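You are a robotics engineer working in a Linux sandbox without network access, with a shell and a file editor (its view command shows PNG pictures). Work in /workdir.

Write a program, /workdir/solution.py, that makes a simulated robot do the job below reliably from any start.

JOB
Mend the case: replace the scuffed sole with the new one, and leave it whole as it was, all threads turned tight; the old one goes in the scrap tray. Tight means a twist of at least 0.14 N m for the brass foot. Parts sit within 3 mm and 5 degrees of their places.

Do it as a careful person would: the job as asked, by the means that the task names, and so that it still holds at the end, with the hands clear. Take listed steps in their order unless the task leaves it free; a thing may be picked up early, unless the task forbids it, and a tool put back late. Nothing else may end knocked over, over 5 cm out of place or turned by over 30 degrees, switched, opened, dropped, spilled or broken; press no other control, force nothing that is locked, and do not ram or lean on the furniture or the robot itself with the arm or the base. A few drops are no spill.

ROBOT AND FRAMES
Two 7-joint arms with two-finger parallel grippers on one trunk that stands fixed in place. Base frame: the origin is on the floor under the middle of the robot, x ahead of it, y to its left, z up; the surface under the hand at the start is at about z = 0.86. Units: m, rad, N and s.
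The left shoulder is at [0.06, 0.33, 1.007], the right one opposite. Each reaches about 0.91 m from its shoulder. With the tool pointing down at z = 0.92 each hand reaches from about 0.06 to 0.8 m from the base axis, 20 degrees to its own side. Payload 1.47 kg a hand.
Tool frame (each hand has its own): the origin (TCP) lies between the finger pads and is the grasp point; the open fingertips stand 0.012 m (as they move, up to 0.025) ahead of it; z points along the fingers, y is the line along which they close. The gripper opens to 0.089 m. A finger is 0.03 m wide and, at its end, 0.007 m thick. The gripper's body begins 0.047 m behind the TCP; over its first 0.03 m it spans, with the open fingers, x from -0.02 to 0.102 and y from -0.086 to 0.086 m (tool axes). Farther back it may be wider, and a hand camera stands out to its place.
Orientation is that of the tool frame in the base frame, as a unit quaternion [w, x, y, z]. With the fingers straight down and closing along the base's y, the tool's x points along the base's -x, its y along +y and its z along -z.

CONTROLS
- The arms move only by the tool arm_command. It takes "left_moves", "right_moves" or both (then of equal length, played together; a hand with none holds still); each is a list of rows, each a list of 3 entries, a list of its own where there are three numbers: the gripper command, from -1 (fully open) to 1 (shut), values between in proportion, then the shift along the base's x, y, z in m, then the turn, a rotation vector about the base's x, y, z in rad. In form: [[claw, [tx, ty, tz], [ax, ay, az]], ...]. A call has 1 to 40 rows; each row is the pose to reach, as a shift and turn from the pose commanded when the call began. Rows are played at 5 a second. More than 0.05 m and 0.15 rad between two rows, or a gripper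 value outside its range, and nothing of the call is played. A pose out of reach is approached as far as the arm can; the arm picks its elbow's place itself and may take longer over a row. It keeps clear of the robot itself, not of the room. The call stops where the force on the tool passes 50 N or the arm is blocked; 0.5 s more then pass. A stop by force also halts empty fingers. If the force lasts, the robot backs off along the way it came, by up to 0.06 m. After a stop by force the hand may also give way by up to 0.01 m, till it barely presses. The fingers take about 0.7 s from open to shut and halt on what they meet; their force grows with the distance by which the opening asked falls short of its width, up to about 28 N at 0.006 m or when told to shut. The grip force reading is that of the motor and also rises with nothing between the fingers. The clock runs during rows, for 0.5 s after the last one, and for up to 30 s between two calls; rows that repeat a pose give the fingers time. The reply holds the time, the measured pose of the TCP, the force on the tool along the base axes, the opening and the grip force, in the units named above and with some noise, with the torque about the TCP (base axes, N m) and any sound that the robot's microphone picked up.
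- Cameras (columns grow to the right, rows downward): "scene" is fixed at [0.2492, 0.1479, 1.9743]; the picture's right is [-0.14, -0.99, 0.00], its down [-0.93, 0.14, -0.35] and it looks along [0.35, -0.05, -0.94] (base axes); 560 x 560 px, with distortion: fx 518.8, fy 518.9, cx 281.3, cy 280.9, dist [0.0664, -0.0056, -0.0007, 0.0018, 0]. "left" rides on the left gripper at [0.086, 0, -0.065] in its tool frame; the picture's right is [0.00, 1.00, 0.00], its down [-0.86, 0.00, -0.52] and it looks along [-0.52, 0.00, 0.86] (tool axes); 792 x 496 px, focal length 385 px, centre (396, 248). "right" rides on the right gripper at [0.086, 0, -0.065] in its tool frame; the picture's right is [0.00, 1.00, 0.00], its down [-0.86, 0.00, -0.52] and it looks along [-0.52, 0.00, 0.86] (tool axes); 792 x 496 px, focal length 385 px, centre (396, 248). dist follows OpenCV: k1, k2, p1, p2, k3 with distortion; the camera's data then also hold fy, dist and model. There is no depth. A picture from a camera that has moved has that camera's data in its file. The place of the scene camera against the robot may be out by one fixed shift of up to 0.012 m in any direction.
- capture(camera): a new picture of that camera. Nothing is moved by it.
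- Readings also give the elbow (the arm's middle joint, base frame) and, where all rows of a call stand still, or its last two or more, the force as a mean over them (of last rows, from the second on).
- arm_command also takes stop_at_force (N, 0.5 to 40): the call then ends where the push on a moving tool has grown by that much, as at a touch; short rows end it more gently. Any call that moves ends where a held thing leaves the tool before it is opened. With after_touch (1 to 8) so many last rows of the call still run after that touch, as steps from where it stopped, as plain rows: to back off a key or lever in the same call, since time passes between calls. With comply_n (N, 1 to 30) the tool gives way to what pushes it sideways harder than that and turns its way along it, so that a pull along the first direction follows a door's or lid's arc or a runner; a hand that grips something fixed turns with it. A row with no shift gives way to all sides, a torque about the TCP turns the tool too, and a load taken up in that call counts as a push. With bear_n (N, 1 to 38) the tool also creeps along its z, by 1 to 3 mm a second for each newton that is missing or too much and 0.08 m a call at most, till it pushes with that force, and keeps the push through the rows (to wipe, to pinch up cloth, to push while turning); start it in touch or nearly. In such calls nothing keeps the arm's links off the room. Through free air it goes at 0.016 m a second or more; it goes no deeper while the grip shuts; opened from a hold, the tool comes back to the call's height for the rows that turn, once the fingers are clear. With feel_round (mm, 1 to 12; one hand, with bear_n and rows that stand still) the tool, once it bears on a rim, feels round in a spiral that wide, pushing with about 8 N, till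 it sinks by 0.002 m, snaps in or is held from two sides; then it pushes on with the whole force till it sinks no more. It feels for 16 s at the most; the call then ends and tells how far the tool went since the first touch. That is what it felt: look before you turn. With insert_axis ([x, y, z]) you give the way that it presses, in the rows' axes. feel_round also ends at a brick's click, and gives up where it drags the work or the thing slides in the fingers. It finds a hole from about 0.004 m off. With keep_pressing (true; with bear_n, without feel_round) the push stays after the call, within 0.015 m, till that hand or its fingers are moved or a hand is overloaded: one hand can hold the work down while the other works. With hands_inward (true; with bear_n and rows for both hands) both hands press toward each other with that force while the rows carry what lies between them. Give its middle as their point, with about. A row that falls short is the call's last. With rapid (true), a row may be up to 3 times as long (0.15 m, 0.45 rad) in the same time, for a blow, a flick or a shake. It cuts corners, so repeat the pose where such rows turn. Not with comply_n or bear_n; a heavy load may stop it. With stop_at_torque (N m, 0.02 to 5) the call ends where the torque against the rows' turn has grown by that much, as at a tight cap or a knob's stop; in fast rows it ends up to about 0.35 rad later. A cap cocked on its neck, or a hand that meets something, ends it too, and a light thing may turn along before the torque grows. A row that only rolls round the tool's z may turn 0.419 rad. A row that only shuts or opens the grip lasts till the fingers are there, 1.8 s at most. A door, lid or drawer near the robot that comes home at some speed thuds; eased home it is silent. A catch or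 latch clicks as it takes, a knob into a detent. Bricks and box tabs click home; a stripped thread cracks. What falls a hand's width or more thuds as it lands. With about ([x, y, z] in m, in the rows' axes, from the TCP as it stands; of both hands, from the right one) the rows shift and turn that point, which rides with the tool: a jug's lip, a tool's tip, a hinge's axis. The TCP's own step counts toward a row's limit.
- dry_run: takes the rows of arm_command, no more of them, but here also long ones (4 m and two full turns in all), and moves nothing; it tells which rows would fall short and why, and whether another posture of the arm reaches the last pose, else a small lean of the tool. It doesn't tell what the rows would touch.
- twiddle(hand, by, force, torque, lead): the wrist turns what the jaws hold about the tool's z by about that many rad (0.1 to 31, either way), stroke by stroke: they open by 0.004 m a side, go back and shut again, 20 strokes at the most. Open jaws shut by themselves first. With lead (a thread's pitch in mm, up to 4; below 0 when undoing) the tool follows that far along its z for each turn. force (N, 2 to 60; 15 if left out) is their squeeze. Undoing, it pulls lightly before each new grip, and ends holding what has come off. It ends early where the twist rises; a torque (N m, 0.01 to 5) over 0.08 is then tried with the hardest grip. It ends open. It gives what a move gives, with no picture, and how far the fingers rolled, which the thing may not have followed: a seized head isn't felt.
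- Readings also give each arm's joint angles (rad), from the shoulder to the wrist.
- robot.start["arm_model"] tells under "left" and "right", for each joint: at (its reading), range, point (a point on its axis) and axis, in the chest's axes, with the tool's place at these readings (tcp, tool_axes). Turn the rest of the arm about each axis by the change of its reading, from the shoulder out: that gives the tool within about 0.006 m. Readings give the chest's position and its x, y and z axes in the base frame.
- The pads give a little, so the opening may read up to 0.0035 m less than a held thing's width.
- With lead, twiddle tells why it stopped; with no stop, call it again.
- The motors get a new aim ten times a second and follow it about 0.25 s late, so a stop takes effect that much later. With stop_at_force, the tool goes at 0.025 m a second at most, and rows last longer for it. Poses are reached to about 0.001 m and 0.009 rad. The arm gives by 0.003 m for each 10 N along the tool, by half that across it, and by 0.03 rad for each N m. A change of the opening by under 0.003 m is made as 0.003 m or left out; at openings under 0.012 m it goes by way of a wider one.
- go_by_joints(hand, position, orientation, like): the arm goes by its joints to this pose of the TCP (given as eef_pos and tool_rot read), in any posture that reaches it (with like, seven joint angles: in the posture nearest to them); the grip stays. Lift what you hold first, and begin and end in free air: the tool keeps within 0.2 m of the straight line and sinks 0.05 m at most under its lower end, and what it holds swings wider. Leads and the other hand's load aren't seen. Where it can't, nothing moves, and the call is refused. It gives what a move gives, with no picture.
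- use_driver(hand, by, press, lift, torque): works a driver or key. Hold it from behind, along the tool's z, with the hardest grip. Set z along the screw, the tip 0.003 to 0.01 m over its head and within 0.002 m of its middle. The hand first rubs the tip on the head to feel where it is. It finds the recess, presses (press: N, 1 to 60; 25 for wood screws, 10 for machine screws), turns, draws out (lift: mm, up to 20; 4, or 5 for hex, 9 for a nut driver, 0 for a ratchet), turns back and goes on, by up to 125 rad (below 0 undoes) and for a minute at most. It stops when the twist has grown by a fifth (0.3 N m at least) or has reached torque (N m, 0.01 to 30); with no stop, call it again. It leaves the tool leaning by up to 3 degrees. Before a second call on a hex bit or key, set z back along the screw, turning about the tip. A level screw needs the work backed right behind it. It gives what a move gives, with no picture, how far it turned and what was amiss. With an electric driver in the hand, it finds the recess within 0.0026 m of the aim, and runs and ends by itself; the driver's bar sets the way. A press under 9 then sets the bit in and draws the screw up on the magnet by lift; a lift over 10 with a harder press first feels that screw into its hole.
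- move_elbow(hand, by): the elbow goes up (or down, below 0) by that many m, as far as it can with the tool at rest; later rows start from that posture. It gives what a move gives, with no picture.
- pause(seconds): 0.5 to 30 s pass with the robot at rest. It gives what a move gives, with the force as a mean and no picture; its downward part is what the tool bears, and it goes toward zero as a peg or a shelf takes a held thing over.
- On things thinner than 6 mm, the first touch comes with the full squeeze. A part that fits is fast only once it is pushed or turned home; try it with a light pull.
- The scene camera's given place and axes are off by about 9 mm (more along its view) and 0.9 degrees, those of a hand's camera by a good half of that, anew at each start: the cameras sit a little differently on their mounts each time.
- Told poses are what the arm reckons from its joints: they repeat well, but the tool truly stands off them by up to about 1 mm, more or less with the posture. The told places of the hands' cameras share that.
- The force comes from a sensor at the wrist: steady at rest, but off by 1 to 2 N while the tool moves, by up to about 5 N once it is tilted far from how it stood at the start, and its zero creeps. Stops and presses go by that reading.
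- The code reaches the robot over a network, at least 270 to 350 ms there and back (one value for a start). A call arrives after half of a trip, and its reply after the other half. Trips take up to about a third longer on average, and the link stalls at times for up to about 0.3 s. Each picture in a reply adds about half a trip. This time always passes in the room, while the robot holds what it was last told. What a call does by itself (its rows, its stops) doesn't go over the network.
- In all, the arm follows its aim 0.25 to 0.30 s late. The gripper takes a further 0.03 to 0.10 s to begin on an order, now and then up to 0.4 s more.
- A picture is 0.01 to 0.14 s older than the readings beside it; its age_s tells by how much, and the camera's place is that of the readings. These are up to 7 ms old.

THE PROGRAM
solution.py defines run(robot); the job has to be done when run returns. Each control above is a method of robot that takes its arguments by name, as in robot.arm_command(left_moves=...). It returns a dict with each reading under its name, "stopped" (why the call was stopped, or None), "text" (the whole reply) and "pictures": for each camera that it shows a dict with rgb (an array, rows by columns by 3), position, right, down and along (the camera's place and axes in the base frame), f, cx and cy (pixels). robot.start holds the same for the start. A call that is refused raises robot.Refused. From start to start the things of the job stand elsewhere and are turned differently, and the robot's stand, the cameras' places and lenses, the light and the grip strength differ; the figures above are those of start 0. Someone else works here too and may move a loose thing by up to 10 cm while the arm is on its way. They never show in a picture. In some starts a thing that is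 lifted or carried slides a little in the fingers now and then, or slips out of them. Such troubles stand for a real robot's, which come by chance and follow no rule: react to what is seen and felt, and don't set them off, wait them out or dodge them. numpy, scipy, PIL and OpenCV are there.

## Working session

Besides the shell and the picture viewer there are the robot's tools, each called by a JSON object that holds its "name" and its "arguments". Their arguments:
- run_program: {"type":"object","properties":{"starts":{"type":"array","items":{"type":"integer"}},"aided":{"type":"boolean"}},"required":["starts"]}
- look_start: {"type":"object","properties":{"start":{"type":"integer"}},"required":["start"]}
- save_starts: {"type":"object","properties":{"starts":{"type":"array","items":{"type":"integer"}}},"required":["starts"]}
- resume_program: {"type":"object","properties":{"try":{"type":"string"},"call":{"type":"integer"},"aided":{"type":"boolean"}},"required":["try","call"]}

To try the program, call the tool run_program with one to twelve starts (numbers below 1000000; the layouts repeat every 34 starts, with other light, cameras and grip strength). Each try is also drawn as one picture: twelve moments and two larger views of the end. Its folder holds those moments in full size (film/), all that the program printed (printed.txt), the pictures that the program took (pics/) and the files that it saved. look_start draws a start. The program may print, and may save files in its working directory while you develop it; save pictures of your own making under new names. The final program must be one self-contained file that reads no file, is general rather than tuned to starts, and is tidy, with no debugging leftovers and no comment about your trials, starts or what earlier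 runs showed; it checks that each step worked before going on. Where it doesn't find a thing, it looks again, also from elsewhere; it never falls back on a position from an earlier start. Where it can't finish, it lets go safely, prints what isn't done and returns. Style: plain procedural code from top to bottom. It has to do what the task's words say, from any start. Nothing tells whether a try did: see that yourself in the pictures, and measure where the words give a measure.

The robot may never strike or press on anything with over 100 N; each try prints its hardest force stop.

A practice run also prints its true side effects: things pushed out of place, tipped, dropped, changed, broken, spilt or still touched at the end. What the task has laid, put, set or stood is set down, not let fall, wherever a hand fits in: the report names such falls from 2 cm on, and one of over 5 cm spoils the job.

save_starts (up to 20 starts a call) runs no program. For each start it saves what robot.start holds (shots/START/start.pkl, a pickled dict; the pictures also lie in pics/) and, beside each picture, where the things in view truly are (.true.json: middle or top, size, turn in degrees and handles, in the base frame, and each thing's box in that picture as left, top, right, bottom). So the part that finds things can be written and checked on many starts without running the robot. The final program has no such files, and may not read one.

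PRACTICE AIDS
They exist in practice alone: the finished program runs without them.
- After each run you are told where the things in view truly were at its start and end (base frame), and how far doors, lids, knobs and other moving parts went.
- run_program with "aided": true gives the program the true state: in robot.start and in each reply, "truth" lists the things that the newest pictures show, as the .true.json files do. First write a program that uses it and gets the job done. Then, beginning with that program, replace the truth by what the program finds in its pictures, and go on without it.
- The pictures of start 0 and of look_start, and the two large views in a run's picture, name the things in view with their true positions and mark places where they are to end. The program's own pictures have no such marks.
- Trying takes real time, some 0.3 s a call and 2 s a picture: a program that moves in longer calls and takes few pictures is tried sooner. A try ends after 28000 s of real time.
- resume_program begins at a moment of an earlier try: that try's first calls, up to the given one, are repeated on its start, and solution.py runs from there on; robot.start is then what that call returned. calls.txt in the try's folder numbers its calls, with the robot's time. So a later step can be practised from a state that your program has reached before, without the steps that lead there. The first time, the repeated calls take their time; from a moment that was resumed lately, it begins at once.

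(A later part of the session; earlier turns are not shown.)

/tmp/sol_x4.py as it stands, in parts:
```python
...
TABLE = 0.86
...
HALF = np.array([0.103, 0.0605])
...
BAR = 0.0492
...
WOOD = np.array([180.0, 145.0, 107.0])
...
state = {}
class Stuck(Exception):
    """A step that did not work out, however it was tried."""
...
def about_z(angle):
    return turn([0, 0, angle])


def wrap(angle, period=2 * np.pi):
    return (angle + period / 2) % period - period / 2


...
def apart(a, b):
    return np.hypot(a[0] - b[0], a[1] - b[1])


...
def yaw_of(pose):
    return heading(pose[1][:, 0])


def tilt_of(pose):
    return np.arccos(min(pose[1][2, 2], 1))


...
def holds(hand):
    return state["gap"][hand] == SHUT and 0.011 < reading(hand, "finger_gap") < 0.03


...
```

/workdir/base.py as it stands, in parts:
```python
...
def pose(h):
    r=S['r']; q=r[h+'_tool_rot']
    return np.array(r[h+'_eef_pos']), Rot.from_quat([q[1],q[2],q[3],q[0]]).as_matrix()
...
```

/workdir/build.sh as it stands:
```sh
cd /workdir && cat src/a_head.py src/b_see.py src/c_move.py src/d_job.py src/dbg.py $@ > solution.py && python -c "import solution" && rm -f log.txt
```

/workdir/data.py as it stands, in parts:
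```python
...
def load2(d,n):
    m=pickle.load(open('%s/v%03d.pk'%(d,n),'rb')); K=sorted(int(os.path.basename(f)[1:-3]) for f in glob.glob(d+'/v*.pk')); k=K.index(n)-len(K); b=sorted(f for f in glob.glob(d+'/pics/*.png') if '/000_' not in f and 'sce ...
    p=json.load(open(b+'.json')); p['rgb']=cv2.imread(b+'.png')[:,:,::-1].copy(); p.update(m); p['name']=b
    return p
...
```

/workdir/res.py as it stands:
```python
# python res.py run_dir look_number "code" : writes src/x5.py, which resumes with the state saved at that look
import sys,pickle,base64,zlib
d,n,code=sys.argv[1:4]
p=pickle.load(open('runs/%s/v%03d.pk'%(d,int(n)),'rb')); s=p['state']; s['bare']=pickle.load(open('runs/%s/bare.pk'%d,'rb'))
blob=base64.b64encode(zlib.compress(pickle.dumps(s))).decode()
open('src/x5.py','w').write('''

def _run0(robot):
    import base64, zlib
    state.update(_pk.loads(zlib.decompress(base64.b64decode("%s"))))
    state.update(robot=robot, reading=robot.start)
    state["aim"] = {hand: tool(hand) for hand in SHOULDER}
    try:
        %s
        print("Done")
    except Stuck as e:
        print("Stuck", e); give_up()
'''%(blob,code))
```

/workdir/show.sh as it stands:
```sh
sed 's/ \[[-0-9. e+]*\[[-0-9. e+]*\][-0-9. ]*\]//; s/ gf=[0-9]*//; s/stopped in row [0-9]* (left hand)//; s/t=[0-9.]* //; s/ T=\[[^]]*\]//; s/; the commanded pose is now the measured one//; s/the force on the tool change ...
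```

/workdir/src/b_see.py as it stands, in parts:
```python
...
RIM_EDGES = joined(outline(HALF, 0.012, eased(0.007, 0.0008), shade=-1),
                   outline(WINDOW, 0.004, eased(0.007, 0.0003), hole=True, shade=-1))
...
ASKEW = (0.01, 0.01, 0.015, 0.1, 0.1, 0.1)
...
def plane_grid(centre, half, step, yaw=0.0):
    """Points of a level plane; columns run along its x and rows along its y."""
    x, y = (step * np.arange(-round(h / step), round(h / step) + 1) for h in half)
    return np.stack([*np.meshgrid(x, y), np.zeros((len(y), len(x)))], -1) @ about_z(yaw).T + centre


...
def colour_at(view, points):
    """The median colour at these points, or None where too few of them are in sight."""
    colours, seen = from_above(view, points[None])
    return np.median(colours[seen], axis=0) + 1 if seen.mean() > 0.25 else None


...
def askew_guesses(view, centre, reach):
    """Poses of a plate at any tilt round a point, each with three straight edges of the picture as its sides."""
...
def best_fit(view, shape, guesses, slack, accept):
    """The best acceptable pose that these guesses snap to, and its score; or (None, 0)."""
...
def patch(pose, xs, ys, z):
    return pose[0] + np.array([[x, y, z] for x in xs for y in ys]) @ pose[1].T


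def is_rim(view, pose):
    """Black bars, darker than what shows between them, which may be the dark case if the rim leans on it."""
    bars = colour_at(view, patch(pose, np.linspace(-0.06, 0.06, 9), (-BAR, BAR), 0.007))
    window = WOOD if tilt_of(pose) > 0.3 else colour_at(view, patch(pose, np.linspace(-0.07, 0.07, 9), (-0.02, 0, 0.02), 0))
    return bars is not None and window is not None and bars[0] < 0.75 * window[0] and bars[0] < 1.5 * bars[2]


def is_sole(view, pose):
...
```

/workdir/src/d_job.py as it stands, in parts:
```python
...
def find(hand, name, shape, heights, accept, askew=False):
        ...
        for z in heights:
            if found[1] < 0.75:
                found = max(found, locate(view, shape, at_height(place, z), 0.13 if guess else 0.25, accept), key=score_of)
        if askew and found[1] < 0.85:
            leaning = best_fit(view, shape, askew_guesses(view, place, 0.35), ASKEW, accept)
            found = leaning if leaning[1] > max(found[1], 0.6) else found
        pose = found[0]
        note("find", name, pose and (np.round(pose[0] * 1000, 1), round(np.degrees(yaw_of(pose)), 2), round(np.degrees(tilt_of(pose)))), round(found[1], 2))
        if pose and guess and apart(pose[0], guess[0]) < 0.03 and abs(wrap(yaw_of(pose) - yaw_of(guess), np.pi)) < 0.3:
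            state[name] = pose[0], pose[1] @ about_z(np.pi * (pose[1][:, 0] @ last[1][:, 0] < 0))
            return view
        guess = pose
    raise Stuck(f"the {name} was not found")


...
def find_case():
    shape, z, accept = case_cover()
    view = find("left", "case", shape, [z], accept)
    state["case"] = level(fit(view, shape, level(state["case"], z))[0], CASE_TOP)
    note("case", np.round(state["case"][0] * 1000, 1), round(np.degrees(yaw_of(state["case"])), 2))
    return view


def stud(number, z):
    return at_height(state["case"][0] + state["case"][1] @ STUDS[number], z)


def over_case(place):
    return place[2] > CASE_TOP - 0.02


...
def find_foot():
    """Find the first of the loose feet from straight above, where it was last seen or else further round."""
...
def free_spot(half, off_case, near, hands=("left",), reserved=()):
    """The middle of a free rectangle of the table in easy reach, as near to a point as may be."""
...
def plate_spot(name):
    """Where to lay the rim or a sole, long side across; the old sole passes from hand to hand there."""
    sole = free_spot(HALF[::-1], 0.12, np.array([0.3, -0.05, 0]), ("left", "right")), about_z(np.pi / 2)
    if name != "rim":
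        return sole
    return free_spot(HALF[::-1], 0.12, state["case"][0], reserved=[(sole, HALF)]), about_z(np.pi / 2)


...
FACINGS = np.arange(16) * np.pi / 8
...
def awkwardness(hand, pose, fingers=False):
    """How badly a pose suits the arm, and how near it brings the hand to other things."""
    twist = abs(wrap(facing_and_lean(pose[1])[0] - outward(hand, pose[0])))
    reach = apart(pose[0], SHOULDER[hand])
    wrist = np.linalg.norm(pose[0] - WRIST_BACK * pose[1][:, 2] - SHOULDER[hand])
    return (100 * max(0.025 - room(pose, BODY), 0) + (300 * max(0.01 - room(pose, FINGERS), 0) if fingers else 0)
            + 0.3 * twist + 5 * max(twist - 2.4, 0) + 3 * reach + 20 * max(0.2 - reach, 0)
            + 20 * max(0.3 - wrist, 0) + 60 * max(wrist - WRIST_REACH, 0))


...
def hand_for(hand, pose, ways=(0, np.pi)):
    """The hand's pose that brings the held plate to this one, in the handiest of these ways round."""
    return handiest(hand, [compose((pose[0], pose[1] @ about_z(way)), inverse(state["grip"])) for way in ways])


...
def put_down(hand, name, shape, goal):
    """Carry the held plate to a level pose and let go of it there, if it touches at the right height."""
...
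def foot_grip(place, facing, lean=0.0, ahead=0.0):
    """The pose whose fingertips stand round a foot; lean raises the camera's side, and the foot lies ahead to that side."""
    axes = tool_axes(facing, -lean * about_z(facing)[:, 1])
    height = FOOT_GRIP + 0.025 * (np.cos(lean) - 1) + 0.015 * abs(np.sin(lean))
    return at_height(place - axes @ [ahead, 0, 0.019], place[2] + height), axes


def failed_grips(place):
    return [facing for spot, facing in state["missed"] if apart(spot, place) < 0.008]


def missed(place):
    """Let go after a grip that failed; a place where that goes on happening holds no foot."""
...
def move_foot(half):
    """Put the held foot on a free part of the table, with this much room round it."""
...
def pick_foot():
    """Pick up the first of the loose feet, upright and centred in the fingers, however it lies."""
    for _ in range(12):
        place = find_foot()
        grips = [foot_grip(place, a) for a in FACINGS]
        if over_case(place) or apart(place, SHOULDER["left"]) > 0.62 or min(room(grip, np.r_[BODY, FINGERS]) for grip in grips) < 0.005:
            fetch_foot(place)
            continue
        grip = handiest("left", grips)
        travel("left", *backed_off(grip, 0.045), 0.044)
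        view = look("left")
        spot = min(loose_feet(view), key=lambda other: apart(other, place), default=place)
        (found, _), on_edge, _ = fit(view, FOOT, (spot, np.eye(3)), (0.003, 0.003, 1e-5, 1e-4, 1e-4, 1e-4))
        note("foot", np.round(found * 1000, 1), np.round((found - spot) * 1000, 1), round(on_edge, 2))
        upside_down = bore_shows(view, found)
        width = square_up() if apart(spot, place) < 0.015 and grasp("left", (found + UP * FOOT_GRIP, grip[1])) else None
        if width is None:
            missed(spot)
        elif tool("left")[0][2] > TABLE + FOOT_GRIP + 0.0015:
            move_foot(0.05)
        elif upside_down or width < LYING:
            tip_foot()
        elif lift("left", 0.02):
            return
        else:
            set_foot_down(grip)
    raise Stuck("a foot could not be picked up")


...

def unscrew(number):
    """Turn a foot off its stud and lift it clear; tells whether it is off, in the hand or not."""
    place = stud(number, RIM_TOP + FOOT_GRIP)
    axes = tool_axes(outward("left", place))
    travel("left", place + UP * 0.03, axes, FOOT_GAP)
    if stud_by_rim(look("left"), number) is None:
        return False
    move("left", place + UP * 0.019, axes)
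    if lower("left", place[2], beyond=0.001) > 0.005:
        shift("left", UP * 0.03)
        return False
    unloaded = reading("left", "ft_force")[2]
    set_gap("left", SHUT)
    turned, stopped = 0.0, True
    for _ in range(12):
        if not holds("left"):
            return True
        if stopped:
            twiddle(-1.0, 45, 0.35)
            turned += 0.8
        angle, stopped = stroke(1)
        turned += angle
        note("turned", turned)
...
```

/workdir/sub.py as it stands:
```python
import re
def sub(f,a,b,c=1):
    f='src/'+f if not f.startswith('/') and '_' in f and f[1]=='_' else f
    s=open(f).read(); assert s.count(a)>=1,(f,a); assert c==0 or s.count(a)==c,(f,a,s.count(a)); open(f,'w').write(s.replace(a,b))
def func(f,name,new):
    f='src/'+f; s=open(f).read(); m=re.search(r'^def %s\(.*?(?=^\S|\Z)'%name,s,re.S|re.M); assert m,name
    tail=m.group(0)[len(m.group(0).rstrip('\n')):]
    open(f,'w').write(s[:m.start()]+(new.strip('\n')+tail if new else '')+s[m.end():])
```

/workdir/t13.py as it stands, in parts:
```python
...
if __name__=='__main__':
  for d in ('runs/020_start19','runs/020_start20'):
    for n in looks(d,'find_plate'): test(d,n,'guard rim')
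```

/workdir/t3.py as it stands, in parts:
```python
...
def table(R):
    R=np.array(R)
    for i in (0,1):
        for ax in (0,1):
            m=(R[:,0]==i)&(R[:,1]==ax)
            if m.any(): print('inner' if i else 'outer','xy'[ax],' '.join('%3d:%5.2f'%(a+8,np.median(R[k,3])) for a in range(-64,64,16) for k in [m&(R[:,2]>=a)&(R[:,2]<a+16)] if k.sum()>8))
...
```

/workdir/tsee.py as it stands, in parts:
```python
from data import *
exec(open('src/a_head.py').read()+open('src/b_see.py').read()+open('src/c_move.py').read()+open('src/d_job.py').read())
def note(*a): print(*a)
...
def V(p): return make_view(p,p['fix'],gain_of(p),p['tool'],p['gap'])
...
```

```bash
cd /workdir && awk '/>> tighten/{n++} n==2' runs/020_start7/log.txt | head -24 | tail -9 | sh show.sh 250;  grep "<< tighten\|<< start_foot" runs/020_start7/log.txt | sed 's/case.*rim [^;]*;//' | cut -c1-130 | head -4; awk '/<< unscrew/{n++} n==1' runs/020_start18/log.txt | head -90 | grep -v "look\|>>" | sh show.sh 150 | sed 's/ j=[^ ]*//' | head -75
```

```text
     turned 15.910580948964672
#499 l 2r -> p=[562.   50.3 997.2] f=-168.64 l=0.11 F=[0.1, -0.1, -0.1] gap=0.0323 j=0.7,0.3,-0.2,1.5,0.1,1.3,-2.5  
#500 l twiddle {'by': 6, 'force': 30, 'torque': 0.2, 'lead': np.float64(1.0)} -> p=[561.9  50.3 997.3] f=-111.76 l=0.11 F=[-0.1, -0.3, -0.2] gap=0.0323 j=0.6,0.3,-0.1,1.5,0.0,1.3,-1.5 the twist at the wrist rose to the torque asked for fingers rolled
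#501 l 2r -> p=[561.9  50.3 997.3] f=-111.76 l=0.11 F=[-0.1, -0.4, -0.1] gap=0.0357 j=0.6,0.3,-0.1,1.5,0.0,1.3,-1.5  
#502 l 4r -> p=[ 561.5   50.5 1037.4] f=-111.76 l=0.11 F=[0.2, -0.2, 0.0] gap=0.0357 j=0.6,0.3,-0.1,1.4,0.0,1.4,-1.5  
<< tighten True  foot 562 50 980 25/0; scu 567 -166 878 94/0; tray 565 -165 875 -86/0
>> slide_case
#503 l 7r -> p=[ 538.7  143.  1089.7] f=-15.98 l=0.11 F=[0.1, -0.3, 0.1] gap=0.0889 j=0.6,0.1,-0.3,1.5,0.0,1.5,0.1  
#504 look left look<find<find_case
<< start_foot True  foot 515 234 983 51/0; foot 330 470 868 -5/0; scu 567 -166 878 94/0; tray 565 -165 875 -86/0
<< tighten True  foot 515 234 980 45/0; foot 330 470 868 -5/0; scu 567 -166 878 94/0; tray 565 -165 875 -86/0
<< start_foot True  foot 562 50 983 34/0; scu 567 -166 878 94/0; tray 565 -165 875 -86/0
<< tighten True  foot 562 50 980 25/0; scu 567 -166 878 94/0; tray 565 -165 875 -86/0
<< unscrew True  foot 514 184 983 116/0; foot 433 41 980 -120/0; foot 596 136 980 -120/0; foot 515 -6 980 -120/0; scu 515 89 974 -120/0
#58 l 2r -> p=[ 514.1  183.5 1018.5] f=139.76 l=0.26 F=[0.2, 0.1, -0.4] gap=0.0359  
#59 l 4r -> p=[ 513.8  183.6 1058.5] f=139.76 l=0.36 F=[0.2, -0.1, -0.6] gap=0.0359  
#60 l 4r -> p=[ 514.   183.5 1050.4] f=90.32 l=0.26 F=[0.2, -0.3, -0.3] gap=0.0601  
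     foot seen [513.6 181.5 965. ]
     fetch 22.0 -0.37 0.025 0.004
#62 l 6r -> p=[ 540.4  192.8 1049.7] f=22.32 l=21.76 F=[0.3, -0.2, -0.9] gap=0.0399  
#63 l 2r -> p=[ 539.4  192.2 1033.7] f=22.55 l=21.77 F=[0.3, -0.1, -0.7] gap=0.0399  
#64 l 2r -> p=[ 539.3  192.3 1031.7] f=22.55 l=21.64 F=[0.5, -0.3, -1.0] gap=0.0399  
#65 l 17r{'_force': 4.0} -> p=[526.7 186.6 997.2] f=22.55 l=21.64 F=[0.4, 0.6, 0.0] gap=0.0399 : TOUCH
#66 l 2r -> p=[526.5 186.6 998.3] f=22.55 l=21.64 F=[0.6, -0.3, -1.0] gap=0.0399  
#67 l 2r -> p=[ 526.9  188.1 1001.1] f=22.44 l=21.67 F=[-1.2, 2.4, 4.1] gap=0.0221  
#68 l 12r{'_force': 4.5} -> p=[ 526.3  187.  1001.4] f=22.44 l=21.76 F=[0.0, 0.0, -1.3] gap=0.0221 : TOUCH
#69 l 3r{'_force': 4.5} -> p=[ 526.3  187.  1000.9] f=22.41 l=21.62 F=[0.5, -0.3, -0.7] gap=0.0221 : TOUCH
#70 l 2r -> p=[ 526.3  187.  1000.9] f=22.55 l=21.64 F=[0.8, -0.2, -1.0] gap=0.0359  
#71 l 4r -> p=[ 540.   192.6 1038.3] f=22.55 l=21.64 F=[0.6, -0.2, -1.2] gap=0.0359  
#72 l 5r -> p=[ 514.5   88.7 1089.8] f=-30.02 l=0.11 F=[0.2, 0.1, 0.0] gap=0.0884  
     find case (array([514.9,  87.7, 964.9]), np.float64(60.23), 0) 0.92
     case [514.9  87.7 960. ] 60.19
<< fetch_foot   foot 514 182 983 117/0; foot 433 40 980 -120/0; foot 597 135 980 -120/0; foot 515 -7 980 -120/0; scu 515 88 974 -120/0; tray 710 -214 
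#74 l 8r -> p=[ 514.   182.6 1050.2] f=90.89 l=0.16 F=[0.1, 0.1, -0.4] gap=0.0596  
     foot seen [514.7 179.9 965. ]
     fetch -135.0 -0.2 0.032 0.004
#76 l 14r -> p=[ 502.1  167.  1049.9] f=-135.11 l=11.53 F=[-0.4, -0.2, -0.8] gap=0.0397  
#77 l 2r -> p=[ 501.8  166.9 1034.3] f=-134.86 l=11.53 F=[-0.3, 0.0, -0.5] gap=0.0397  
#78 l 2r -> p=[ 502.6  167.4 1030.2] f=-134.86 l=11.53 F=[0.0, 0.1, -0.5] gap=0.0397  
#79 l 17r{'_force': 4.0} -> p=[508.5 172.6 991.8] f=-134.86 l=11.53 F=[-0.2, 0.4, 0.4] gap=0.0397 : TOUCH
#80 l 2r -> p=[508.  172.9 992.8] f=-134.86 l=11.53 F=[0.3, 0.0, -0.3] gap=0.0397  
#81 l 2r -> p=[508.  173.2 993.5] f=-133.94 l=11.93 F=[0.5, 0.4, 1.4] gap=0.0279  
#82 l 12r{'_force': 4.5} -> p=[507.  173.6 995.2] f=-134.30 l=12.04 F=[-1.8, 0.1, 1.1] gap=0.0235 : TOUCH
#83 l 2r{'_force': 4.5} -> p=[508.5 173.1 995.1] f=-134.86 l=11.25 F=[-1.0, 1.6, 3.4] gap=0.0235  
#84 l 2r -> p=[508.5 173.  995. ] f=-134.75 l=11.29 F=[-0.2, -0.1, -0.8] gap=0.0357  
#85 l 4r -> p=[ 502.3  165.7 1032.6] f=-135.84 l=11.17 F=[0.0, 0.3, -0.9] gap=0.0357  
#86 l 2r -> p=[ 502.6  165.1 1049.2] f=-136.50 l=10.70 F=[0.0, -0.1, -0.9] gap=0.0888  
#87 l 8r -> p=[ 515.    87.4 1089.4] f=-30.13 l=0.34 F=[0.6, 0.2, -0.9] gap=0.0888  
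     find case (array([499.9,  88.3, 965.4]), np.float64(49.08), 0) 0.91
     case [499.5  88.1 960. ] 48.99
<< fetch_foot   foot 517 181 983 108/0; foot 410 57 980 -131/0; foot 589 119 980 -131/0; foot 482 -5 980 -131/0; scu 499 88 974 -131/0; tray 710 -214 
#89 l 7r -> p=[ 514.7  179.2 1049.3] f=80.18 l=0.16 F=[0.0, 0.0, -0.9] gap=0.0601  
     foot seen [516.5 179.3 965. ]
     fetch 0.0 -0.37 0.025 0.004
#91 l 7r -> p=[ 545.1  179.1 1049.5] f=-0.70 l=21.32 F=[0.4, -0.3, -1.5] gap=0.0399  
#92 l 2r -> p=[ 545.   178.8 1032.2] f=0.00 l=21.56 F=[0.2, -0.4, -1.6] gap=0.0399  
#93 l 2r -> p=[ 544.2  178.5 1030.7] f=0.00 l=21.45 F=[0.3, -0.3, -1.4] gap=0.0399  
#94 l 17r{'_force': 4.0} -> p=[530.4 179.6 995.9] f=0.00 l=21.45 F=[0.6, 0.3, -1.0] gap=0.0399 : TOUCH
#95 l 2r -> p=[530.4 179.4 996.9] f=0.12 l=21.57 F=[0.4, 0.0, -2.0] gap=0.0399  
#96 l 2r -> p=[ 531.3  180.7 1000.2] f=-0.00 l=21.32 F=[1.3, 2.1, 3.4] gap=0.0216  
#97 l 12r{'_force': 4.5} -> p=[ 530.6  179.4 1036.9] f=-0.12 l=21.56 F=[0.1, -0.2, -2.6] gap=0.0216  
#98 l 10r -> p=[ 324.2  229.2 1048.5] f=44.88 l=21.79 F=[1.3, 0.3, -0.9] gap=0.0216  
#99 l 4r -> p=[325.  229.2 931.2] f=44.77 l=21.69 F=[0.9, 0.6, -1.1] gap=0.0216  
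#100 l 20r{'_force': 4.0} -> p=[324.8 229.3 889.2] f=44.77 l=21.69 F=[0.6, 0.2, -0.2] gap=0.0216 : TOUCH
#101 l 2r -> p=[324.8 229.3 889.2] f=44.77 l=21.69 F=[0.6, 0.2, -0.6] gap=0.0357  
#102 l 3r -> p=[335.2 240.2 926.6] f=44.77 l=21.69 F=[0.7, 0.0, -0.8] gap=0.0357  
#103 l 3r -> p=[ 335.1  240.6 1050.1] f=44.88 l=21.49 F=[0.7, 0.2, -1.2] gap=0.0888  
#104 l 7r -> p=[ 499.7   87.8 1090.1] f=-40.86 l=0.11 F=[0.6, 0.3, -0.5] gap=0.0888  
     find case (array([498.9,  87.6, 964.9]), np.float64(49.2), 0) 0.95
     case [498.8  87.5 960. ] 49.15
<< fetch_foot   foot 315 219 868 149/0; foot 409 56 980 -131/0; foot 588 118 980 -131/0; foot 481 -6 980 -131/0; scu 499 87 974 -131/0; tray 710 -214 
#106 l 4r -> p=[ 320.9  224.1 1050.1] f=-22.15 l=0.23 F=[0.1, 0.1, -0.7] gap=0.0601  
     foot seen [316.9 219.1 860. ]
#108 l 3r -> p=[ 316.9  218.7 1050.2] f=-45.18 l=0.26 F=[0.2, 0.1, -0.7] gap=0.0441  
#109 l 3r -> p=[316.9 218.8 933. ] f=-45.03 l=0.23 F=[0.1, 0.2, -0.2] gap=0.0441  
     foot [315.  219.1 860. ] [-1.9  0.3  0. ] 1.0
     bore 0.67
#111 l 3r -> p=[315.1 219.1 923.3] f=-45.03 l=0.26 F=[0.4, 0.1, -0.8] gap=0.0441  
#112 l 17r{'_force': 4.0} -> p=[316.  218.8 883.9] f=-45.03 l=0.11 F=[-0.2, -0.2, 0.0] gap=0.0441 : TOUCH
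#113 l 2r -> p=[314.3 219.1 885.9] f=-45.03 l=0.26 F=[0.2, -0.2, -0.4] gap=0.0441  
#114 l 2r -> p=[314.6 219.  885.6] f=-45.03 l=0.26 F=[0.0, -0.4, 0.4] gap=0.0212  
#115 l 2r -> p=[314.7 219.  885.6] f=-45.03 l=0.26 F=[0.1, -0.1, -0.9] gap=0.0376  
#116 l 6r -> p=[314.3 219.3 884.9] f=45.28 l=0.26 F=[0.0, -0.1, -0.9] gap=0.0376  
#117 l 2r -> p=[314.4 219.7 885.8] f=45.03 l=0.26 F=[0.0, 0.3, -0.7] gap=0.0212  
     widths 0.0212 0.0212
#118 l 2r -> p=[314.4 219.7 885.8] f=45.03 l=0.26 F=[0.0, 0.2, -0.7] gap=0.0376  
#119 l 6r -> p=[314.5 219.9 886. ] f=-45.18 l=0.26 F=[-0.3, 0.2, -0.3] gap=0.0376  
#120 l 2r -> p=[314.8 219.9 885.8] f=-45.03 l=0.26 F=[0.2, -0.1, -0.6] gap=0.0212  
```

```bash
cd /workdir && for s in 18 17; do awk '/<< unscrew/{n++} n==0' runs/020_start$s/log.txt | tail -3 | cut -c1-330; done; grep -h "^#" runs/020*/log.txt runs/017*/log.txt runs/012*/log.txt runs/013*/log.txt | sed 's/.* j=[^ ]* //; s/[0-9.]\+/N/g' | sort | uniq -c | sort -rn | cut -c1-260 | head -20
```

```text
#55 t=113.9 l 2r [1.00 [0. 0. 1.] 0.0 0.0 0.0] -> p=[ 514.1  183.7 1003.8] f=139.76 l=0.26 F=[0.3, 0.0, -1.2] T=[0.0, 0.05, 0.0] gap=0.0221 gf=28 j=0.3,0.0,0.0,1.9,-0.0,1.2,2.8  
#56 t=115.2 l 2r [1.00 [0. 0. 1.] 0.0 0.0 0.0] -> p=[ 514.   183.6 1004.7] f=139.76 l=0.26 F=[0.0, 0.2, -1.1] T=[-0.01, 0.0, 0.0] gap=0.0221 gf=28 j=0.3,-0.0,0.0,1.9,-0.0,1.2,2.8  
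#57 t=116.9 l 10r [1.00 [ 0.  0. 25.] 0.0 0.0 0.0]{'_force': 9} -> p=[ 514.1  183.6 1018.4] f=139.76 l=0.26 F=[0.2, -0.2, -0.4] T=[0.03, 0.03, 0.0] gap=0.0000 gf=23 j=0.3,-0.0,0.0,1.9,0.0,1.2,2.8 stopped in row 5 (left hand): the held thing left the tool; the commanded pose is now the measured one 
#69 t=134.7 l 2r [1.00 [0. 0. 1.] 0.0 0.0 0.0] -> p=[ 457.1  175.  1004.1] f=135.95 l=0.36 F=[0.2, 0.2, -0.5] T=[-0.02, 0.02, 0.0] gap=0.0212 gf=28 j=-0.0,-0.2,0.4,2.1,0.1,1.2,2.7  
#70 t=136.0 l 2r [1.00 [0. 0. 1.] 0.0 0.0 0.0] -> p=[ 457.2  174.9 1005.3] f=135.95 l=0.36 F=[0.3, 0.2, -0.6] T=[-0.02, 0.04, 0.0] gap=0.0212 gf=28 j=-0.0,-0.2,0.4,2.1,0.1,1.2,2.7  
#71 t=138.9 l 10r [1.00 [ 0.  0. 25.] 0.0 0.0 0.0]{'_force': 9} -> p=[ 457.6  175.  1029.9] f=135.95 l=0.36 F=[0.1, -0.3, -0.9] T=[0.04, 0.02, -0.01] gap=0.0212 gf=28 j=-0.0,-0.2,0.4,2.1,0.1,1.3,2.7  
  10288  
    609 stopped in row N (left hand): the force on the tool changed by as much as was asked; the commanded pose now lies on the row's line, as far along as the tool got 
    513 #N look left look<find<find_case
    360 #N look left look<find_foot<pick_foot
    276 #N look left look<calibrate<g
    174 #N look left look<pick_foot<g
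    172 #N look left look<find<find_plate
    160 #N look left look<unscrew<g
    136 #N look left look<start_foot<g
    117 #N look left look<fit_over_studs<g
    112  fingers rolled: -N|strokes: N
     94 #N look right look<find<scrap_old_sole
     84 #N look left look<pick_plate<pick_rim
     74 #N look left look<pick_plate<pick_sole
     73 #N look right look<survey<get_ready
     72 #N look left look<survey<get_ready
     60 #N look right look<find<find_plate
     59 #N look left look<put_down<g
     55  heard: thud
     54 #N look right look<calibrate<g
```

```bash
cd /workdir && grep -H "left the tool" runs/*/log.txt | sed 's/runs.//; s/.log.txt//; s/ F=.*stopped in/ /; s/(left hand).*//; s/(right hand).*//' | cut -c1-170; awk '/<< unscrew/{n++} n==1' runs/020_start17/log.txt | head -6 | cut -c1-250;  awk '/<< tighten/{n++} n==1' runs/020_start14/log.txt | grep -B8 -m1 ">> fetch_foot" | cut -c1-200
```

```text
010_start22:#334 t=698.3 r 5r [1.00 [  0.    0.  123.8] 0.0 0.0 0.0] -> p=[ 297.8  -63.  1049.8] f=179.77 l=0.36  row 5 
010_start22:#441 t=877.3 l 12r [1.00 [ 1.761e+02 -3.596e+02  2.000e-01] 0.1 0.3 23.0] -> p=[ 456.3  220.1 1050.7] f=-26.13 l=0.26  row 10 
012_start0:#71 t=135.4 l 20r [1.00 [-1.899e+02  2.284e+02 -1.000e-01] -0.2 -0.4 -135.0] -> p=[ 337.   348.6 1050. ] f=15.87 l=0.46  row 17 
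012_start8:#63 t=127.0 l 10r [1.00 [ 0.  0. 25.] 0.0 0.0 0.0]{'_force': 9} -> p=[ 556.9  236.3 1024. ] f=146.17 l=0.32  row 7 
012_start8:#137 t=280.6 l 20r [1.00 [ -0.   -0.  -55.8] 0.0 0.0 0.0]{'_force': 4.0} -> p=[305.1 524.8 904.7] f=45.18 l=0.46  row 5 
012_start8:#407 t=800.9 l 5r [1.00 [ -0.4   0.2 144.4] -0.0 0.1 -0.0] -> p=[ 365.3  305.  1050.5] f=22.49 l=0.16  row 5 
013_start13:#135 t=276.5 l 20r [1.00 [ -0.   -0.  -55.5] 0.0 0.0 0.0]{'_force': 4.0} -> p=[397.4 -57.8 916.3] f=-45.14 l=11.42  row 3 
013_start13:#409 t=758.8 l 8r [1.00 [ 0.  0. 20.] 0.0 0.0 0.0]{'_force': 9} -> p=[391.4 -50.9 905.8] f=-44.92 l=0.11  row 8 
013_start19:#318 t=588.6 l 2r [1.00 [0. 0. 0.] 0.0 0.0 0.0] -> p=[412.3 164.9 897.5] f=112.52 l=21.88  row 2 
013_start19:#462 t=856.2 l 2r [1.00 [0. 0. 0.] 0.0 0.0 0.0] -> p=[493.5 178.5 896.7] f=90.25 l=21.60  row 2 
013_start20:#117 t=247.4 l 8r [1.00 [ 0.  0. 20.] 0.0 0.0 0.0]{'_force': 9} -> p=[394.2 395.9 902.6] f=22.60 l=0.23  row 7 
013_start4:#473 t=922.6 l 28r [1.00 [-227.1 -181.    12.5] -0.0 -0.3 -157.3] -> p=[ 577.1  321.2 1039.3] f=60.52 l=14.38  row 6 
013_start4:#486 t=945.1 l 12r [1.00 [-2.171e+02 -1.401e+02  1.000e-01] -0.4 0.2 -67.4] -> p=[ 520.   259.3 1048.9] f=-27.40 l=9.61  row 5 
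013_start4:#501 t=970.9 l 9r [1.00 [-2.025e+02 -8.820e+01 -1.000e-01] -0.2 0.1 -45.1] -> p=[ 479.4  213.  1050. ] f=-47.77 l=10.75  row 5 
017_start17:#147 t=323.8 l 27r [1.00 [-3.117e+02  1.257e+02  1.000e-01] -0.1 -0.0 170.1] -> p=[ 311.8  170.7 1050.3] f=-38.64 l=0.23  row 23 
020_start13:#203 t=436.2 l 2r [1.00 [-25.7 -16.1  -0. ] 0.3 -0.1 5.1] -> p=[ 215.8  186.3 1050.1] f=-90.16 l=0.51  row 2 
020_start13:#517 t=971.2 l 5r [1.00 [1.000e-01 2.000e-01 1.235e+02] -0.1 -0.0 0.0] -> p=[ 300.8 -124.5 1049.6] f=0.11 l=0.34  row 5 
020_start13:#533 t=1000.1 l 9r [1.00 [  45.3 -281.7  -20.8] -0.2 -0.5 -0.3] -> p=[ 319.  -120.2 1049.7] f=0.46 l=0.23  row 9 
020_start17:#73 t=143.5 l 26r [1.00 [-1.825e+02 -4.010e+01 -1.000e-01] -0.3 -0.3 179.0] -> p=[ 365.5  155.  1049.7] f=45.28 l=0.16  row 13 
020_start18:#57 t=116.9 l 10r [1.00 [ 0.  0. 25.] 0.0 0.0 0.0]{'_force': 9} -> p=[ 514.1  183.6 1018.4] f=139.76 l=0.26  row 5 
020_start18:#470 t=924.3 l 37r [1.00 [ 34.1 -70.9  -0.1] -0.3 0.0 98.0] -> p=[ 384.1  276.7 1050.2] f=-26.46 l=0.32  row 17 
020_start18:#654 t=1322.0 l 8r [1.00 [ 0.  0. 20.] 0.0 0.0 0.0]{'_force': 9} -> p=[349.9 545.6 905.7] f=45.03 l=0.26  row 8 
<< unscrew True case 546 151 920 -43/0; new 647 533 882 -105/0; rim 549 154 968 -43/0; foot 458 175 1011 -178/1; foot 577 64 980 -43/0; foot 521 245 980 -43/0; foot 642 134 980 -43/0; scu 549 154 974 -43/0; tray 662 -177 875 -116/0
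>> park_foot
#72 t=140.2 l 2r [1.00 [ 0.5  0.1 19.8] 0.0 -0.0 -0.0] -> p=[ 457.2  175.2 1050.6] f=135.95 l=0.36 F=[0.2, -0.1, -1.0] T=[0.01, 0.02, 0.0] gap=0.0212 gf=28 j=-0.0,-0.2,0.4,2.0,0.1,1.3,2.7  
#73 t=143.5 l 26r [1.00 [-1.825e+02 -4.010e+01 -1.000e-01] -0.3 -0.3 179.0] -> p=[ 365.5  155.  1049.7] f=45.28 l=0.16 F=[-0.1, 0.2, -0.6] T=[-0.01, 0.0, -0.01] gap=0.0000 gf=22 j=0.3,-0.4,0.2,2.2,0.1,1.4,1.2 stopped in row 13 (left hand): the held t
#74 t=145.2 l 2r [0.19 [0. 0. 0.] 0.0 0.0 0.0] -> p=[ 365.9  155.  1050. ] f=45.28 l=0.11 F=[0.4, 0.1, -0.3] T=[-0.01, 0.06, -0.01] gap=0.0360 gf=0 j=0.3,-0.4,0.2,2.2,0.1,1.4,1.2  
#75 t=146.9 l 4r [0.19 [-0.   0.1 40. ] 0.0 0.0 0.0] -> p=[ 365.   155.3 1089.8] f=45.39 l=0.11 F=[0.3, -0.1, -0.3] T=[0.02, 0.04, 0.0] gap=0.0360 gf=0 j=0.3,-0.4,0.2,2.1,0.1,1.5,1.2  
#518 look left look<find<find_case
     find case (array([548.8, 182.3, 964.4]), np.float64(109.97), 0) 0.97
     case [548.9 182.6 960. ] 110.05
<< slide_case  case 546 181 920 -70/0; new 550 184 974 -70/0; rim 549 182 968 -70/0; foot 477 244 980 61/0; foot 400 620 868 62/0; foot 330 620 868 44/0; foot 325 205 868 -81/0; scu 604 -123 878 87/0;
>> pick_foot
#519 t=1039.2 l 4r [-0.35 [-224.5   21.5  -40. ] -0.0 0.0 -45.5] -> p=[ 325.7  204.3 1050.9] f=-25.07 l=0.26 F=[-0.3, -0.1, 0.6] T=[0.02, -0.04, -0.01] gap=0.0598 gf=0 j=0.2,-0.7,0.2,2.4,0.1,1.4,-0.1 
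#520 look left look<find_foot<pick_foot
     foot seen [326.7 206.3 860. ]
>> fetch_foot
```

```bash
cd /workdir && python - <<'E'
from sub import *
sub('d_job.py','''        place = find_foot()
        grips = [foot_grip(place, a) for a in FACINGS]
''','''        place = find_foot()
        nearest = min(range(4), key=lambda number: apart(place, stud(number, 0)))
        if over_case(place) and apart(place, stud(nearest, 0)) < 0.007 and not failed_grips(place):
            if unscrew(nearest, turned=17.0):
                move_foot(0.02)
            else:
                find_case()
                missed(place)
            continue
        grips = [foot_grip(place, a) for a in FACINGS]
''')
sub('d_job.py','def unscrew(number):','def unscrew(number, turned=0.0):')
sub('d_job.py','''    turned, stopped = 0.0, True
''','''    stopped = turned == 0
''')
E
sed -n '/^def unscrew/,/^def start_foot/p' src/d_job.py | head -20; grep -h "find \(rim\|old sole\|new sole\) (" runs/020*/log.txt | awk '{print $NF}' | sort -n | uniq -c | awk '{printf "%s:%s ",$2,$1}'
```

```text
def unscrew(number, turned=0.0):
    """Turn a foot off its stud and lift it clear; tells whether it is off, in the hand or not."""
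    place = stud(number, RIM_TOP + FOOT_GRIP)
    axes = tool_axes(outward("left", place))
    travel("left", place + UP * 0.03, axes, FOOT_GAP)
    if stud_by_rim(look("left"), number) is None:
        return False
    move("left", place + UP * 0.019, axes)
    if lower("left", place[2], beyond=0.001) > 0.005:
        shift("left", UP * 0.03)
        return False
    unloaded = reading("left", "ft_force")[2]
    set_gap("left", SHUT)
    stopped = turned == 0
    for _ in range(12):
        if not holds("left"):
            return True
        if stopped:
            twiddle(-1.0, 45, 0.35)
            turned += 0.8
0.3:1 0.32:2 0.33:1 0.4:1 0.45:1 0.47:1 0.55:1 0.56:1 0.58:1 0.6:1 0.62:3 0.63:2 0.64:3 0.65:1 0.66:2 0.69:1 0.7:2 0.71:1 0.73:1 0.74:2 0.75:2 0.77:1 0.79:2 0.82:2 0.83:1 0.84:1 0.85:1 0.86:4 0.87:4 0.88:6 0.89:4 0.9:6 0.91:8 0.92:7 0.93:9 0.94:7 0.95:12 0.96:5 0.97:18 0.98:15 0.99:20 1.0:30 
```

```bash
cd /workdir && python - <<'E'
from sub import *
sub('d_job.py','''        if pose and guess and apart(pose[0], guess[0]) < 0.03 and abs(wrap(yaw_of(pose) - yaw_of(guess), np.pi)) < 0.3:
            state[name] = pose[0], pose[1] @ about_z(np.pi * (pose[1][:, 0] @ last[1][:, 0] < 0))
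            return view
        guess = pose
''','''        again = pose and guess and apart(pose[0], guess[0]) < 0.03 and abs(wrap(yaw_of(pose) - yaw_of(guess), np.pi)) < 0.3
        if again and found[1] > 0.5:
            state[name] = pose[0], pose[1] @ about_z(np.pi * (pose[1][:, 0] @ last[1][:, 0] < 0))
            return view
        guess = None if again else pose
''')
E
python res.py 020_start19 205 "find_plate('left','rim',[SOLE_TOP,STUD_TOP,TABLE]); print(pick_rim() and lay_aside('left','rim',RIM)); find_plate('left','rim',[TABLE]); state['cover']='sole'; find_case()"; sh build.sh src/x5.py; sed -n 204,207p runs/020_start19/calls.txt; grep "^#204" runs/020_start19/log.txt | cut -c1-30
```

```text
204 433.7 s capture
205 436.0 s arm_command
206 436.3 s capture
207 439.9 s arm_command
#204 t=436.0 l 6r [-1.00 [48.9
```

{"name": "resume_program", "arguments": {"try": "020_start19", "call": 206, "aided": true}}

```text
start 19: the program ran to its end; ended at 467 s after 14 calls; force stops 0; side effects: none; picture: runs/021_start19/film.png
truly, at the start (base frame, m): green vanity case middle [0.513, 0.012, 0.92], turned -90.0 degrees; new sole middle [0.595, 0.343, 0.882], turned 99.0 degrees; guard rim middle [0.518, 0.012, 0.968], turned -90.0 degrees; brass foot middle [0.47, 0.094, 0.98], turned -90.0 degrees; brass foot middle [0.471, -0.07, 0.98], turned -90.0 degrees; brass foot middle [0.565, 0.094, 0.98], turned -90.0 degrees; brass foot middle [0.566, -0.07, 0.98], turned -90.0 degrees; scuffed sole middle [0.518, 0.012, 0.974], turned -90.0 degrees; scrap tray top [0.621, -0.273, 0.863], turned -70.0 degrees
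truly, at the end (base frame, m): green vanity case middle [0.49, 0.03, 0.92], turned -89.0 degrees; new sole middle [0.595, 0.343, 0.882], turned 99.0 degrees; guard rim middle [0.43, 0.09, 0.932], turned -105.0 degrees; brass foot middle [0.525, 0.506, 0.868], turned 17.0 degrees; scuffed sole middle [0.494, 0.03, 0.974], turned -89.0 degrees; scrap tray top [0.621, -0.273, 0.863], turned -70.0 degrees; repair board middle [0.555, 0.312, 0.864], turned -93.0 degrees
Stuck the rim was not found
```

```bash
cd /workdir && grep "find" runs/021_start19/log.txt | cut -c1-150; python - <<'E'
from tsee import *
for d,ns in (('runs/020_start19',(205,207,209,215)),('runs/020_start20',(193,195,203)),('runs/020_start17',(489,492))):
  for n in ns:
    p=load2(d,n); v=V(p); pose,s=best_fit(v,RIM_EDGES,askew_guesses(v,p['tool'][0],.35),ASKEW,lambda *a:True)
    print(n,round(s,2),is_rim(v,pose),colour_at(v, patch(pose, np.linspace(-0.06, 0.06, 9), (-BAR, BAR), 0.007)),np.round(pose[0]*1000),p['state']['case'][0])
E
```

```text
#2 look left look<find<find_plate
     find rim None 0
#4 look left look<find<find_plate
     find rim None 0
#6 look left look<find<find_plate
     find rim None 0
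#8 look left look<find<find_plate
     find rim None 0
#10 look left look<find<find_plate
     find rim None 0
#12 look left look<find<find_plate
     find rim None 0
205 0.79 False [46.29834 35.46945 26.41441] [432.  89. 931.] [0.49397412 0.03016343 0.96      ]
207 0.69 False [46.683296 35.458447 24.534618] [433.  89. 931.] [0.49397412 0.03016343 0.96      ]
209 0.71 False [47.22106  36.703663 25.52993 ] [433.  90. 930.] [0.49397412 0.03016343 0.96      ]
215 0.79 False [26.128939 21.485666 17.277683] [432.  90. 929.] [0.49397412 0.03016343 0.96      ]
193 0.71 False [71.53163 56.69214 40.39749] [507. 207. 930.] [0.5857009  0.20399738 0.96      ]
195 0.74 False [59.763603 50.15266  34.119423] [507. 207. 929.] [0.5857009  0.20399738 0.96      ]
203 0.88 False [30.686424 23.75549  17.85114 ] [508. 206. 928.] [0.5857009  0.20399738 0.96      ]
489 0.93 True [33.162415 29.527756 25.500374] [471. 254. 928.] [0.5497707  0.15325009 0.96      ]
492 0.56 True [33.94773  30.044453 25.933746] [471. 254. 928.] [0.5497707  0.15325009 0.96      ]
```

```bash
cd /workdir && python - <<'E'
from sub import *
func('b_see.py','is_rim','''
def is_rim(view, pose):
    """Black or grey bars, darker than what shows between them, unless the rim leans on the dark case."""
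    bars = colour_at(view, patch(pose, np.linspace(-0.06, 0.06, 9), (-BAR, BAR), 0.007))
    window = WOOD if tilt_of(pose) > 0.3 else colour_at(view, patch(pose, np.linspace(-0.07, 0.07, 9), (-0.02, 0, 0.02), 0))
    return bars is not None and window is not None and bars[0] < min(0.75 * window[0], max(1.5 * bars[2], 85))
''')
E
sh build.sh src/x5.py
```

```text
(no output)
```

{"name": "resume_program", "arguments": {"try": "020_start19", "call": 206, "aided": true}}

```text
start 19: the program ran to its end; ended at 492 s after 28 calls; force stops 0; side effects: none; picture: runs/022_start19/film.png
truly, at the start (base frame, m): green vanity case middle [0.513, 0.012, 0.92], turned -90.0 degrees; new sole middle [0.595, 0.343, 0.882], turned 99.0 degrees; guard rim middle [0.518, 0.012, 0.968], turned -90.0 degrees; brass foot middle [0.47, 0.094, 0.98], turned -90.0 degrees; brass foot middle [0.471, -0.07, 0.98], turned -90.0 degrees; brass foot middle [0.565, 0.094, 0.98], turned -90.0 degrees; brass foot middle [0.566, -0.07, 0.98], turned -90.0 degrees; scuffed sole middle [0.518, 0.012, 0.974], turned -90.0 degrees; scrap tray top [0.621, -0.273, 0.863], turned -70.0 degrees
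truly, at the end (base frame, m): green vanity case middle [0.49, 0.03, 0.92], turned -89.0 degrees; new sole middle [0.595, 0.343, 0.882], turned 99.0 degrees; guard rim middle [0.288, 0.209, 0.863], turned 90.0 degrees; brass foot middle [0.34, 0.375, 0.868], turned 0.0 degrees; scuffed sole middle [0.494, 0.03, 0.974], turned -89.0 degrees; scrap tray top [0.621, -0.273, 0.863], turned -70.0 degrees; repair board middle [0.555, 0.312, 0.864], turned -93.0 degrees
Stuck the left hand did not get to [0.28 0.29 1.05]
```

```bash
cd /workdir && cat runs/022_start19/log.txt | sh show.sh 210 | sed 's/array//; s/np.float64//' | head -40
```

```text
#1 l 2r -> p=[ 374.8  123.3 1090.1] f=0.23 l=0.00 F=[0.2, 0.2, 0.9] gap=0.0886 j=0.1,-0.4,0.4,2.0,0.1,1.5,0.5  
#2 look left look<find<find_plate
     find rim (([432.6,  89.5, 930.3]), (-104.7), 65) 0.8
#3 l 12r -> p=[ 432.2   89.5 1055.6] f=165.18 l=0.16 F=[0.6, 0.1, 1.1] gap=0.0886 j=0.5,-0.1,0.1,1.9,0.0,1.3,-2.8  
#4 look left look<find<find_plate
     find rim (([432.3,  89.5, 930.1]), (75.31), 65) 0.93
>> pick_rim
#5 l 3r -> p=[ 389.6    1.3 1050.4] f=165.41 l=0.26 F=[0.1, 0.6, 1.2] gap=0.0356 j=0.6,-0.0,0.2,1.9,0.0,1.3,-2.6  
#6 l 2r -> p=[ 389.7    1.8 1002.7] f=165.41 l=0.32 F=[0.2, 0.3, 0.9] gap=0.0356 j=0.6,-0.0,0.2,2.0,0.0,1.2,-2.6  
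#7 look left look<pick_plate<pick_rim
     close rim [430.7  90.  930.8] 75.36 68 0.65
#8 l 3r -> p=[387.9   2.5 987.9] f=165.52 l=0.26 F=[0.2, 0.4, 1.1] gap=0.0356 j=0.6,-0.0,0.2,2.0,0.0,1.2,-2.6  
#9 l 17r{'_force': 4.0} -> p=[388.3   2.2 937.8] f=165.52 l=0.26 F=[0.1, 0.4, 1.1] gap=0.0356 j=0.6,0.0,0.2,2.1,-0.0,1.0,-2.6  
#10 l 2r -> p=[388.    2.2 949.2] f=165.52 l=0.26 F=[0.3, 0.4, 1.0] gap=0.0356 j=0.6,0.0,0.2,2.1,-0.0,1.1,-2.6  
#11 l 2r -> p=[388.    2.2 949. ] f=165.52 l=0.26 F=[0.6, 0.2, 1.0] gap=0.0148 j=0.6,0.0,0.2,2.1,-0.0,1.1,-2.6  
#12 l 13r{'_force': 9} -> p=[388.5   2.8 984.4] f=165.52 l=0.26 F=[0.1, 0.1, 0.1] gap=0.0148 j=0.6,-0.0,0.2,2.0,0.0,1.1,-2.6  
#13 l 3r -> p=[ 388.6    2.9 1050.1] f=165.52 l=0.26 F=[0.3, 0.4, 0.2] gap=0.0148 j=0.6,-0.1,0.2,1.9,0.0,1.3,-2.6  
#14 l 4r -> p=[ 388.4    3.  1150.2] f=165.41 l=0.26 F=[0.4, 0.5, 0.0] gap=0.0148 j=0.6,-0.0,0.2,1.5,0.0,1.6,-2.6  
<< pick_rim True  foot 340 375 868 0/0; foot 525 506 868 17/0; scu 494 30 974 -89/0
>> put_down
#15 l 37r -> p=[ 286.7  268.2 1055.1] f=-10.67 l=63.68 F=[-1.0, -0.8, -1.0] gap=0.0148 j=1.6,-2.0,0.1,3.2,-1.1,1.8,1.0  left hand out of reach, approached as far as the arm can: row 35 (row 35: joint 2, 4 at it
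#16 l 2r -> p=[ 286.6  268.  1096.2] f=-10.56 l=64.08 F=[-1.2, -0.9, -0.6] gap=0.0148 j=1.6,-1.8,0.0,3.0,-1.1,1.8,1.1  
#17 l 3r -> p=[ 281.3  278.5 1066.5] f=-5.06 l=66.13 F=[-1.6, -0.8, -0.7] gap=0.0148 j=2.0,-2.0,0.2,3.1,-1.2,2.1,1.2 : the arm was blocked the left upper arm leant on something, up to 81 N|stops so far: 1
#18 l 2r -> p=[ 281.7  278.  1094.9] f=-5.20 l=66.22 F=[-0.9, -0.6, -0.9] gap=0.0148 j=2.0,-1.9,0.1,3.0,-1.2,2.1,1.2  the left upper arm leant on something, up to 22 N|stops so far: 1
#19 l 3r -> p=[ 279.2  286.4 1058.8] f=-1.81 l=68.82 F=[-1.3, -0.8, -1.1] gap=0.0148 j=2.8,-1.9,0.2,3.1,-1.2,2.8,1.5 : the arm was blocked the left upper arm leant on something, up to 56 N|hardest press of base
#20 l 2r -> p=[ 279.   286.7 1094.8] f=-1.81 l=68.82 F=[-1.4, -0.7, -1.2] gap=0.0148 j=2.7,-1.8,0.2,3.0,-1.3,2.7,1.5  hardest press of base, trunk or arm so far: 46 N|stops so far: 2
#21 l 40r{'_force': 4.0} -> p=[ 278.7  286.8 1058.6] f=-2.09 l=69.50 F=[-1.4, -0.9, -0.9] gap=0.0148 j=2.7,-2.0,0.3,3.2,-1.2,2.7,1.4 : the arm was blocked (upper arm on something outside) the left upper arm lea
#22 l 2r -> p=[ 278.8  287.  1058.7] f=-2.09 l=69.50 F=[-1.0, -0.8, -0.3] gap=0.0364 j=2.7,-1.9,0.3,3.2,-1.2,2.7,1.4  the left upper arm leant on something, up to 11 N|hardest press of base, trunk or arm so far
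#23 l 4r -> p=[ 241.1  286.2 1072.2] f=-1.95 l=69.50 F=[-1.2, -0.7, -0.4] gap=0.0364 j=2.5,-1.7,0.3,3.0,-0.9,2.6,1.7  hardest press of base, trunk or arm so far: 46 N|stops so far: 3
#24 l 7r -> p=[ 299.4  480.9 1169.4] f=32.16 l=0.51 F=[0.0, 0.6, 0.9] gap=0.0889 j=2.1,-1.5,-0.2,1.7,-0.8,2.8,1.8  hardest press of base, trunk or arm so far: 46 N|stops so far: 3
#25 r 2r -> p=[ 300.4 -479.2 1169.9] f=-31.80 l=0.26 F=[-0.2, 0.0, 0.5] gap=0.0889 j=0.2,-0.7,-0.4,2.0,-0.3,1.8,0.3  hardest press of base, trunk or arm so far: 46 N|stops so far: 3
```

```bash
cd /workdir && python - <<'E'
from sub import *
func('d_job.py','lay_aside','''
def aslant_spot(hand, name):
    """Where a plate that sits aslant in the fingers can be laid flat with the arm at ease."""
    hands = {hand, "right"} if name == "old sole" else {hand}
    spots = []
    for near in plane_grid(np.array([0.45, 0.2, TABLE]), (0.15, 0.3), 0.15).reshape(-1, 3):
        for half, yaw in ((HALF, 0), (HALF[::-1], np.pi / 2)):
            with suppress(Stuck):
                spots.append((free_spot(half, 0.12, near, hands), about_z(yaw)))
    return min(spots or [plate_spot(name)], key=lambda spot: awkwardness(hand, hand_for(hand, spot)))


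def lay_aside(hand, name, shape):
    """Put the held plate on a free part of the table."""
    for _ in range(3):
        state.pop(name, None)
        spot = plate_spot(name) if state["grip"][1][2, 2] < -0.87 else aslant_spot(hand, name)
        if put_down(hand, name, shape, spot):
            return True
        if not holds(hand):
            return False
        state["unfit"].append((spot, HALF))
    raise Stuck(f"the {name} could not be put down")
''')
sub('d_job.py','+ 20 * max(0.3 - wrist, 0)','+ 40 * max(0.33 - wrist, 0)')
E
sh build.sh src/x5.py
```

```text
(no output)
```

{"name": "resume_program", "arguments": {"try": "020_start19", "call": 206, "aided": true}}

```text
start 19: the program ran to its end; ended at 494 s after 28 calls; force stops 0; side effects: none; picture: runs/023_start19/film.png
truly, at the start (base frame, m): green vanity case middle [0.513, 0.012, 0.92], turned -90.0 degrees; new sole middle [0.595, 0.343, 0.882], turned 99.0 degrees; guard rim middle [0.518, 0.012, 0.968], turned -90.0 degrees; brass foot middle [0.47, 0.094, 0.98], turned -90.0 degrees; brass foot middle [0.471, -0.07, 0.98], turned -90.0 degrees; brass foot middle [0.565, 0.094, 0.98], turned -90.0 degrees; brass foot middle [0.566, -0.07, 0.98], turned -90.0 degrees; scuffed sole middle [0.518, 0.012, 0.974], turned -90.0 degrees; scrap tray top [0.621, -0.273, 0.863], turned -70.0 degrees
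truly, at the end (base frame, m): green vanity case middle [0.49, 0.03, 0.92], turned -89.0 degrees; new sole middle [0.595, 0.343, 0.882], turned 99.0 degrees; guard rim middle [0.291, -0.1, 0.863], turned 90.0 degrees; brass foot middle [0.34, 0.375, 0.868], turned 0.0 degrees; brass foot middle [0.275, 0.44, 0.868], turned 41.0 degrees; brass foot middle [0.525, 0.506, 0.868], turned 17.0 degrees; scuffed sole middle [0.494, 0.03, 0.974], turned -89.0 degrees; repair board middle [0.555, 0.312, 0.864], turned -93.0 degrees; scrap tray middle [0.621, -0.273, 0.875], turned -70.0 degrees
True
Done
```

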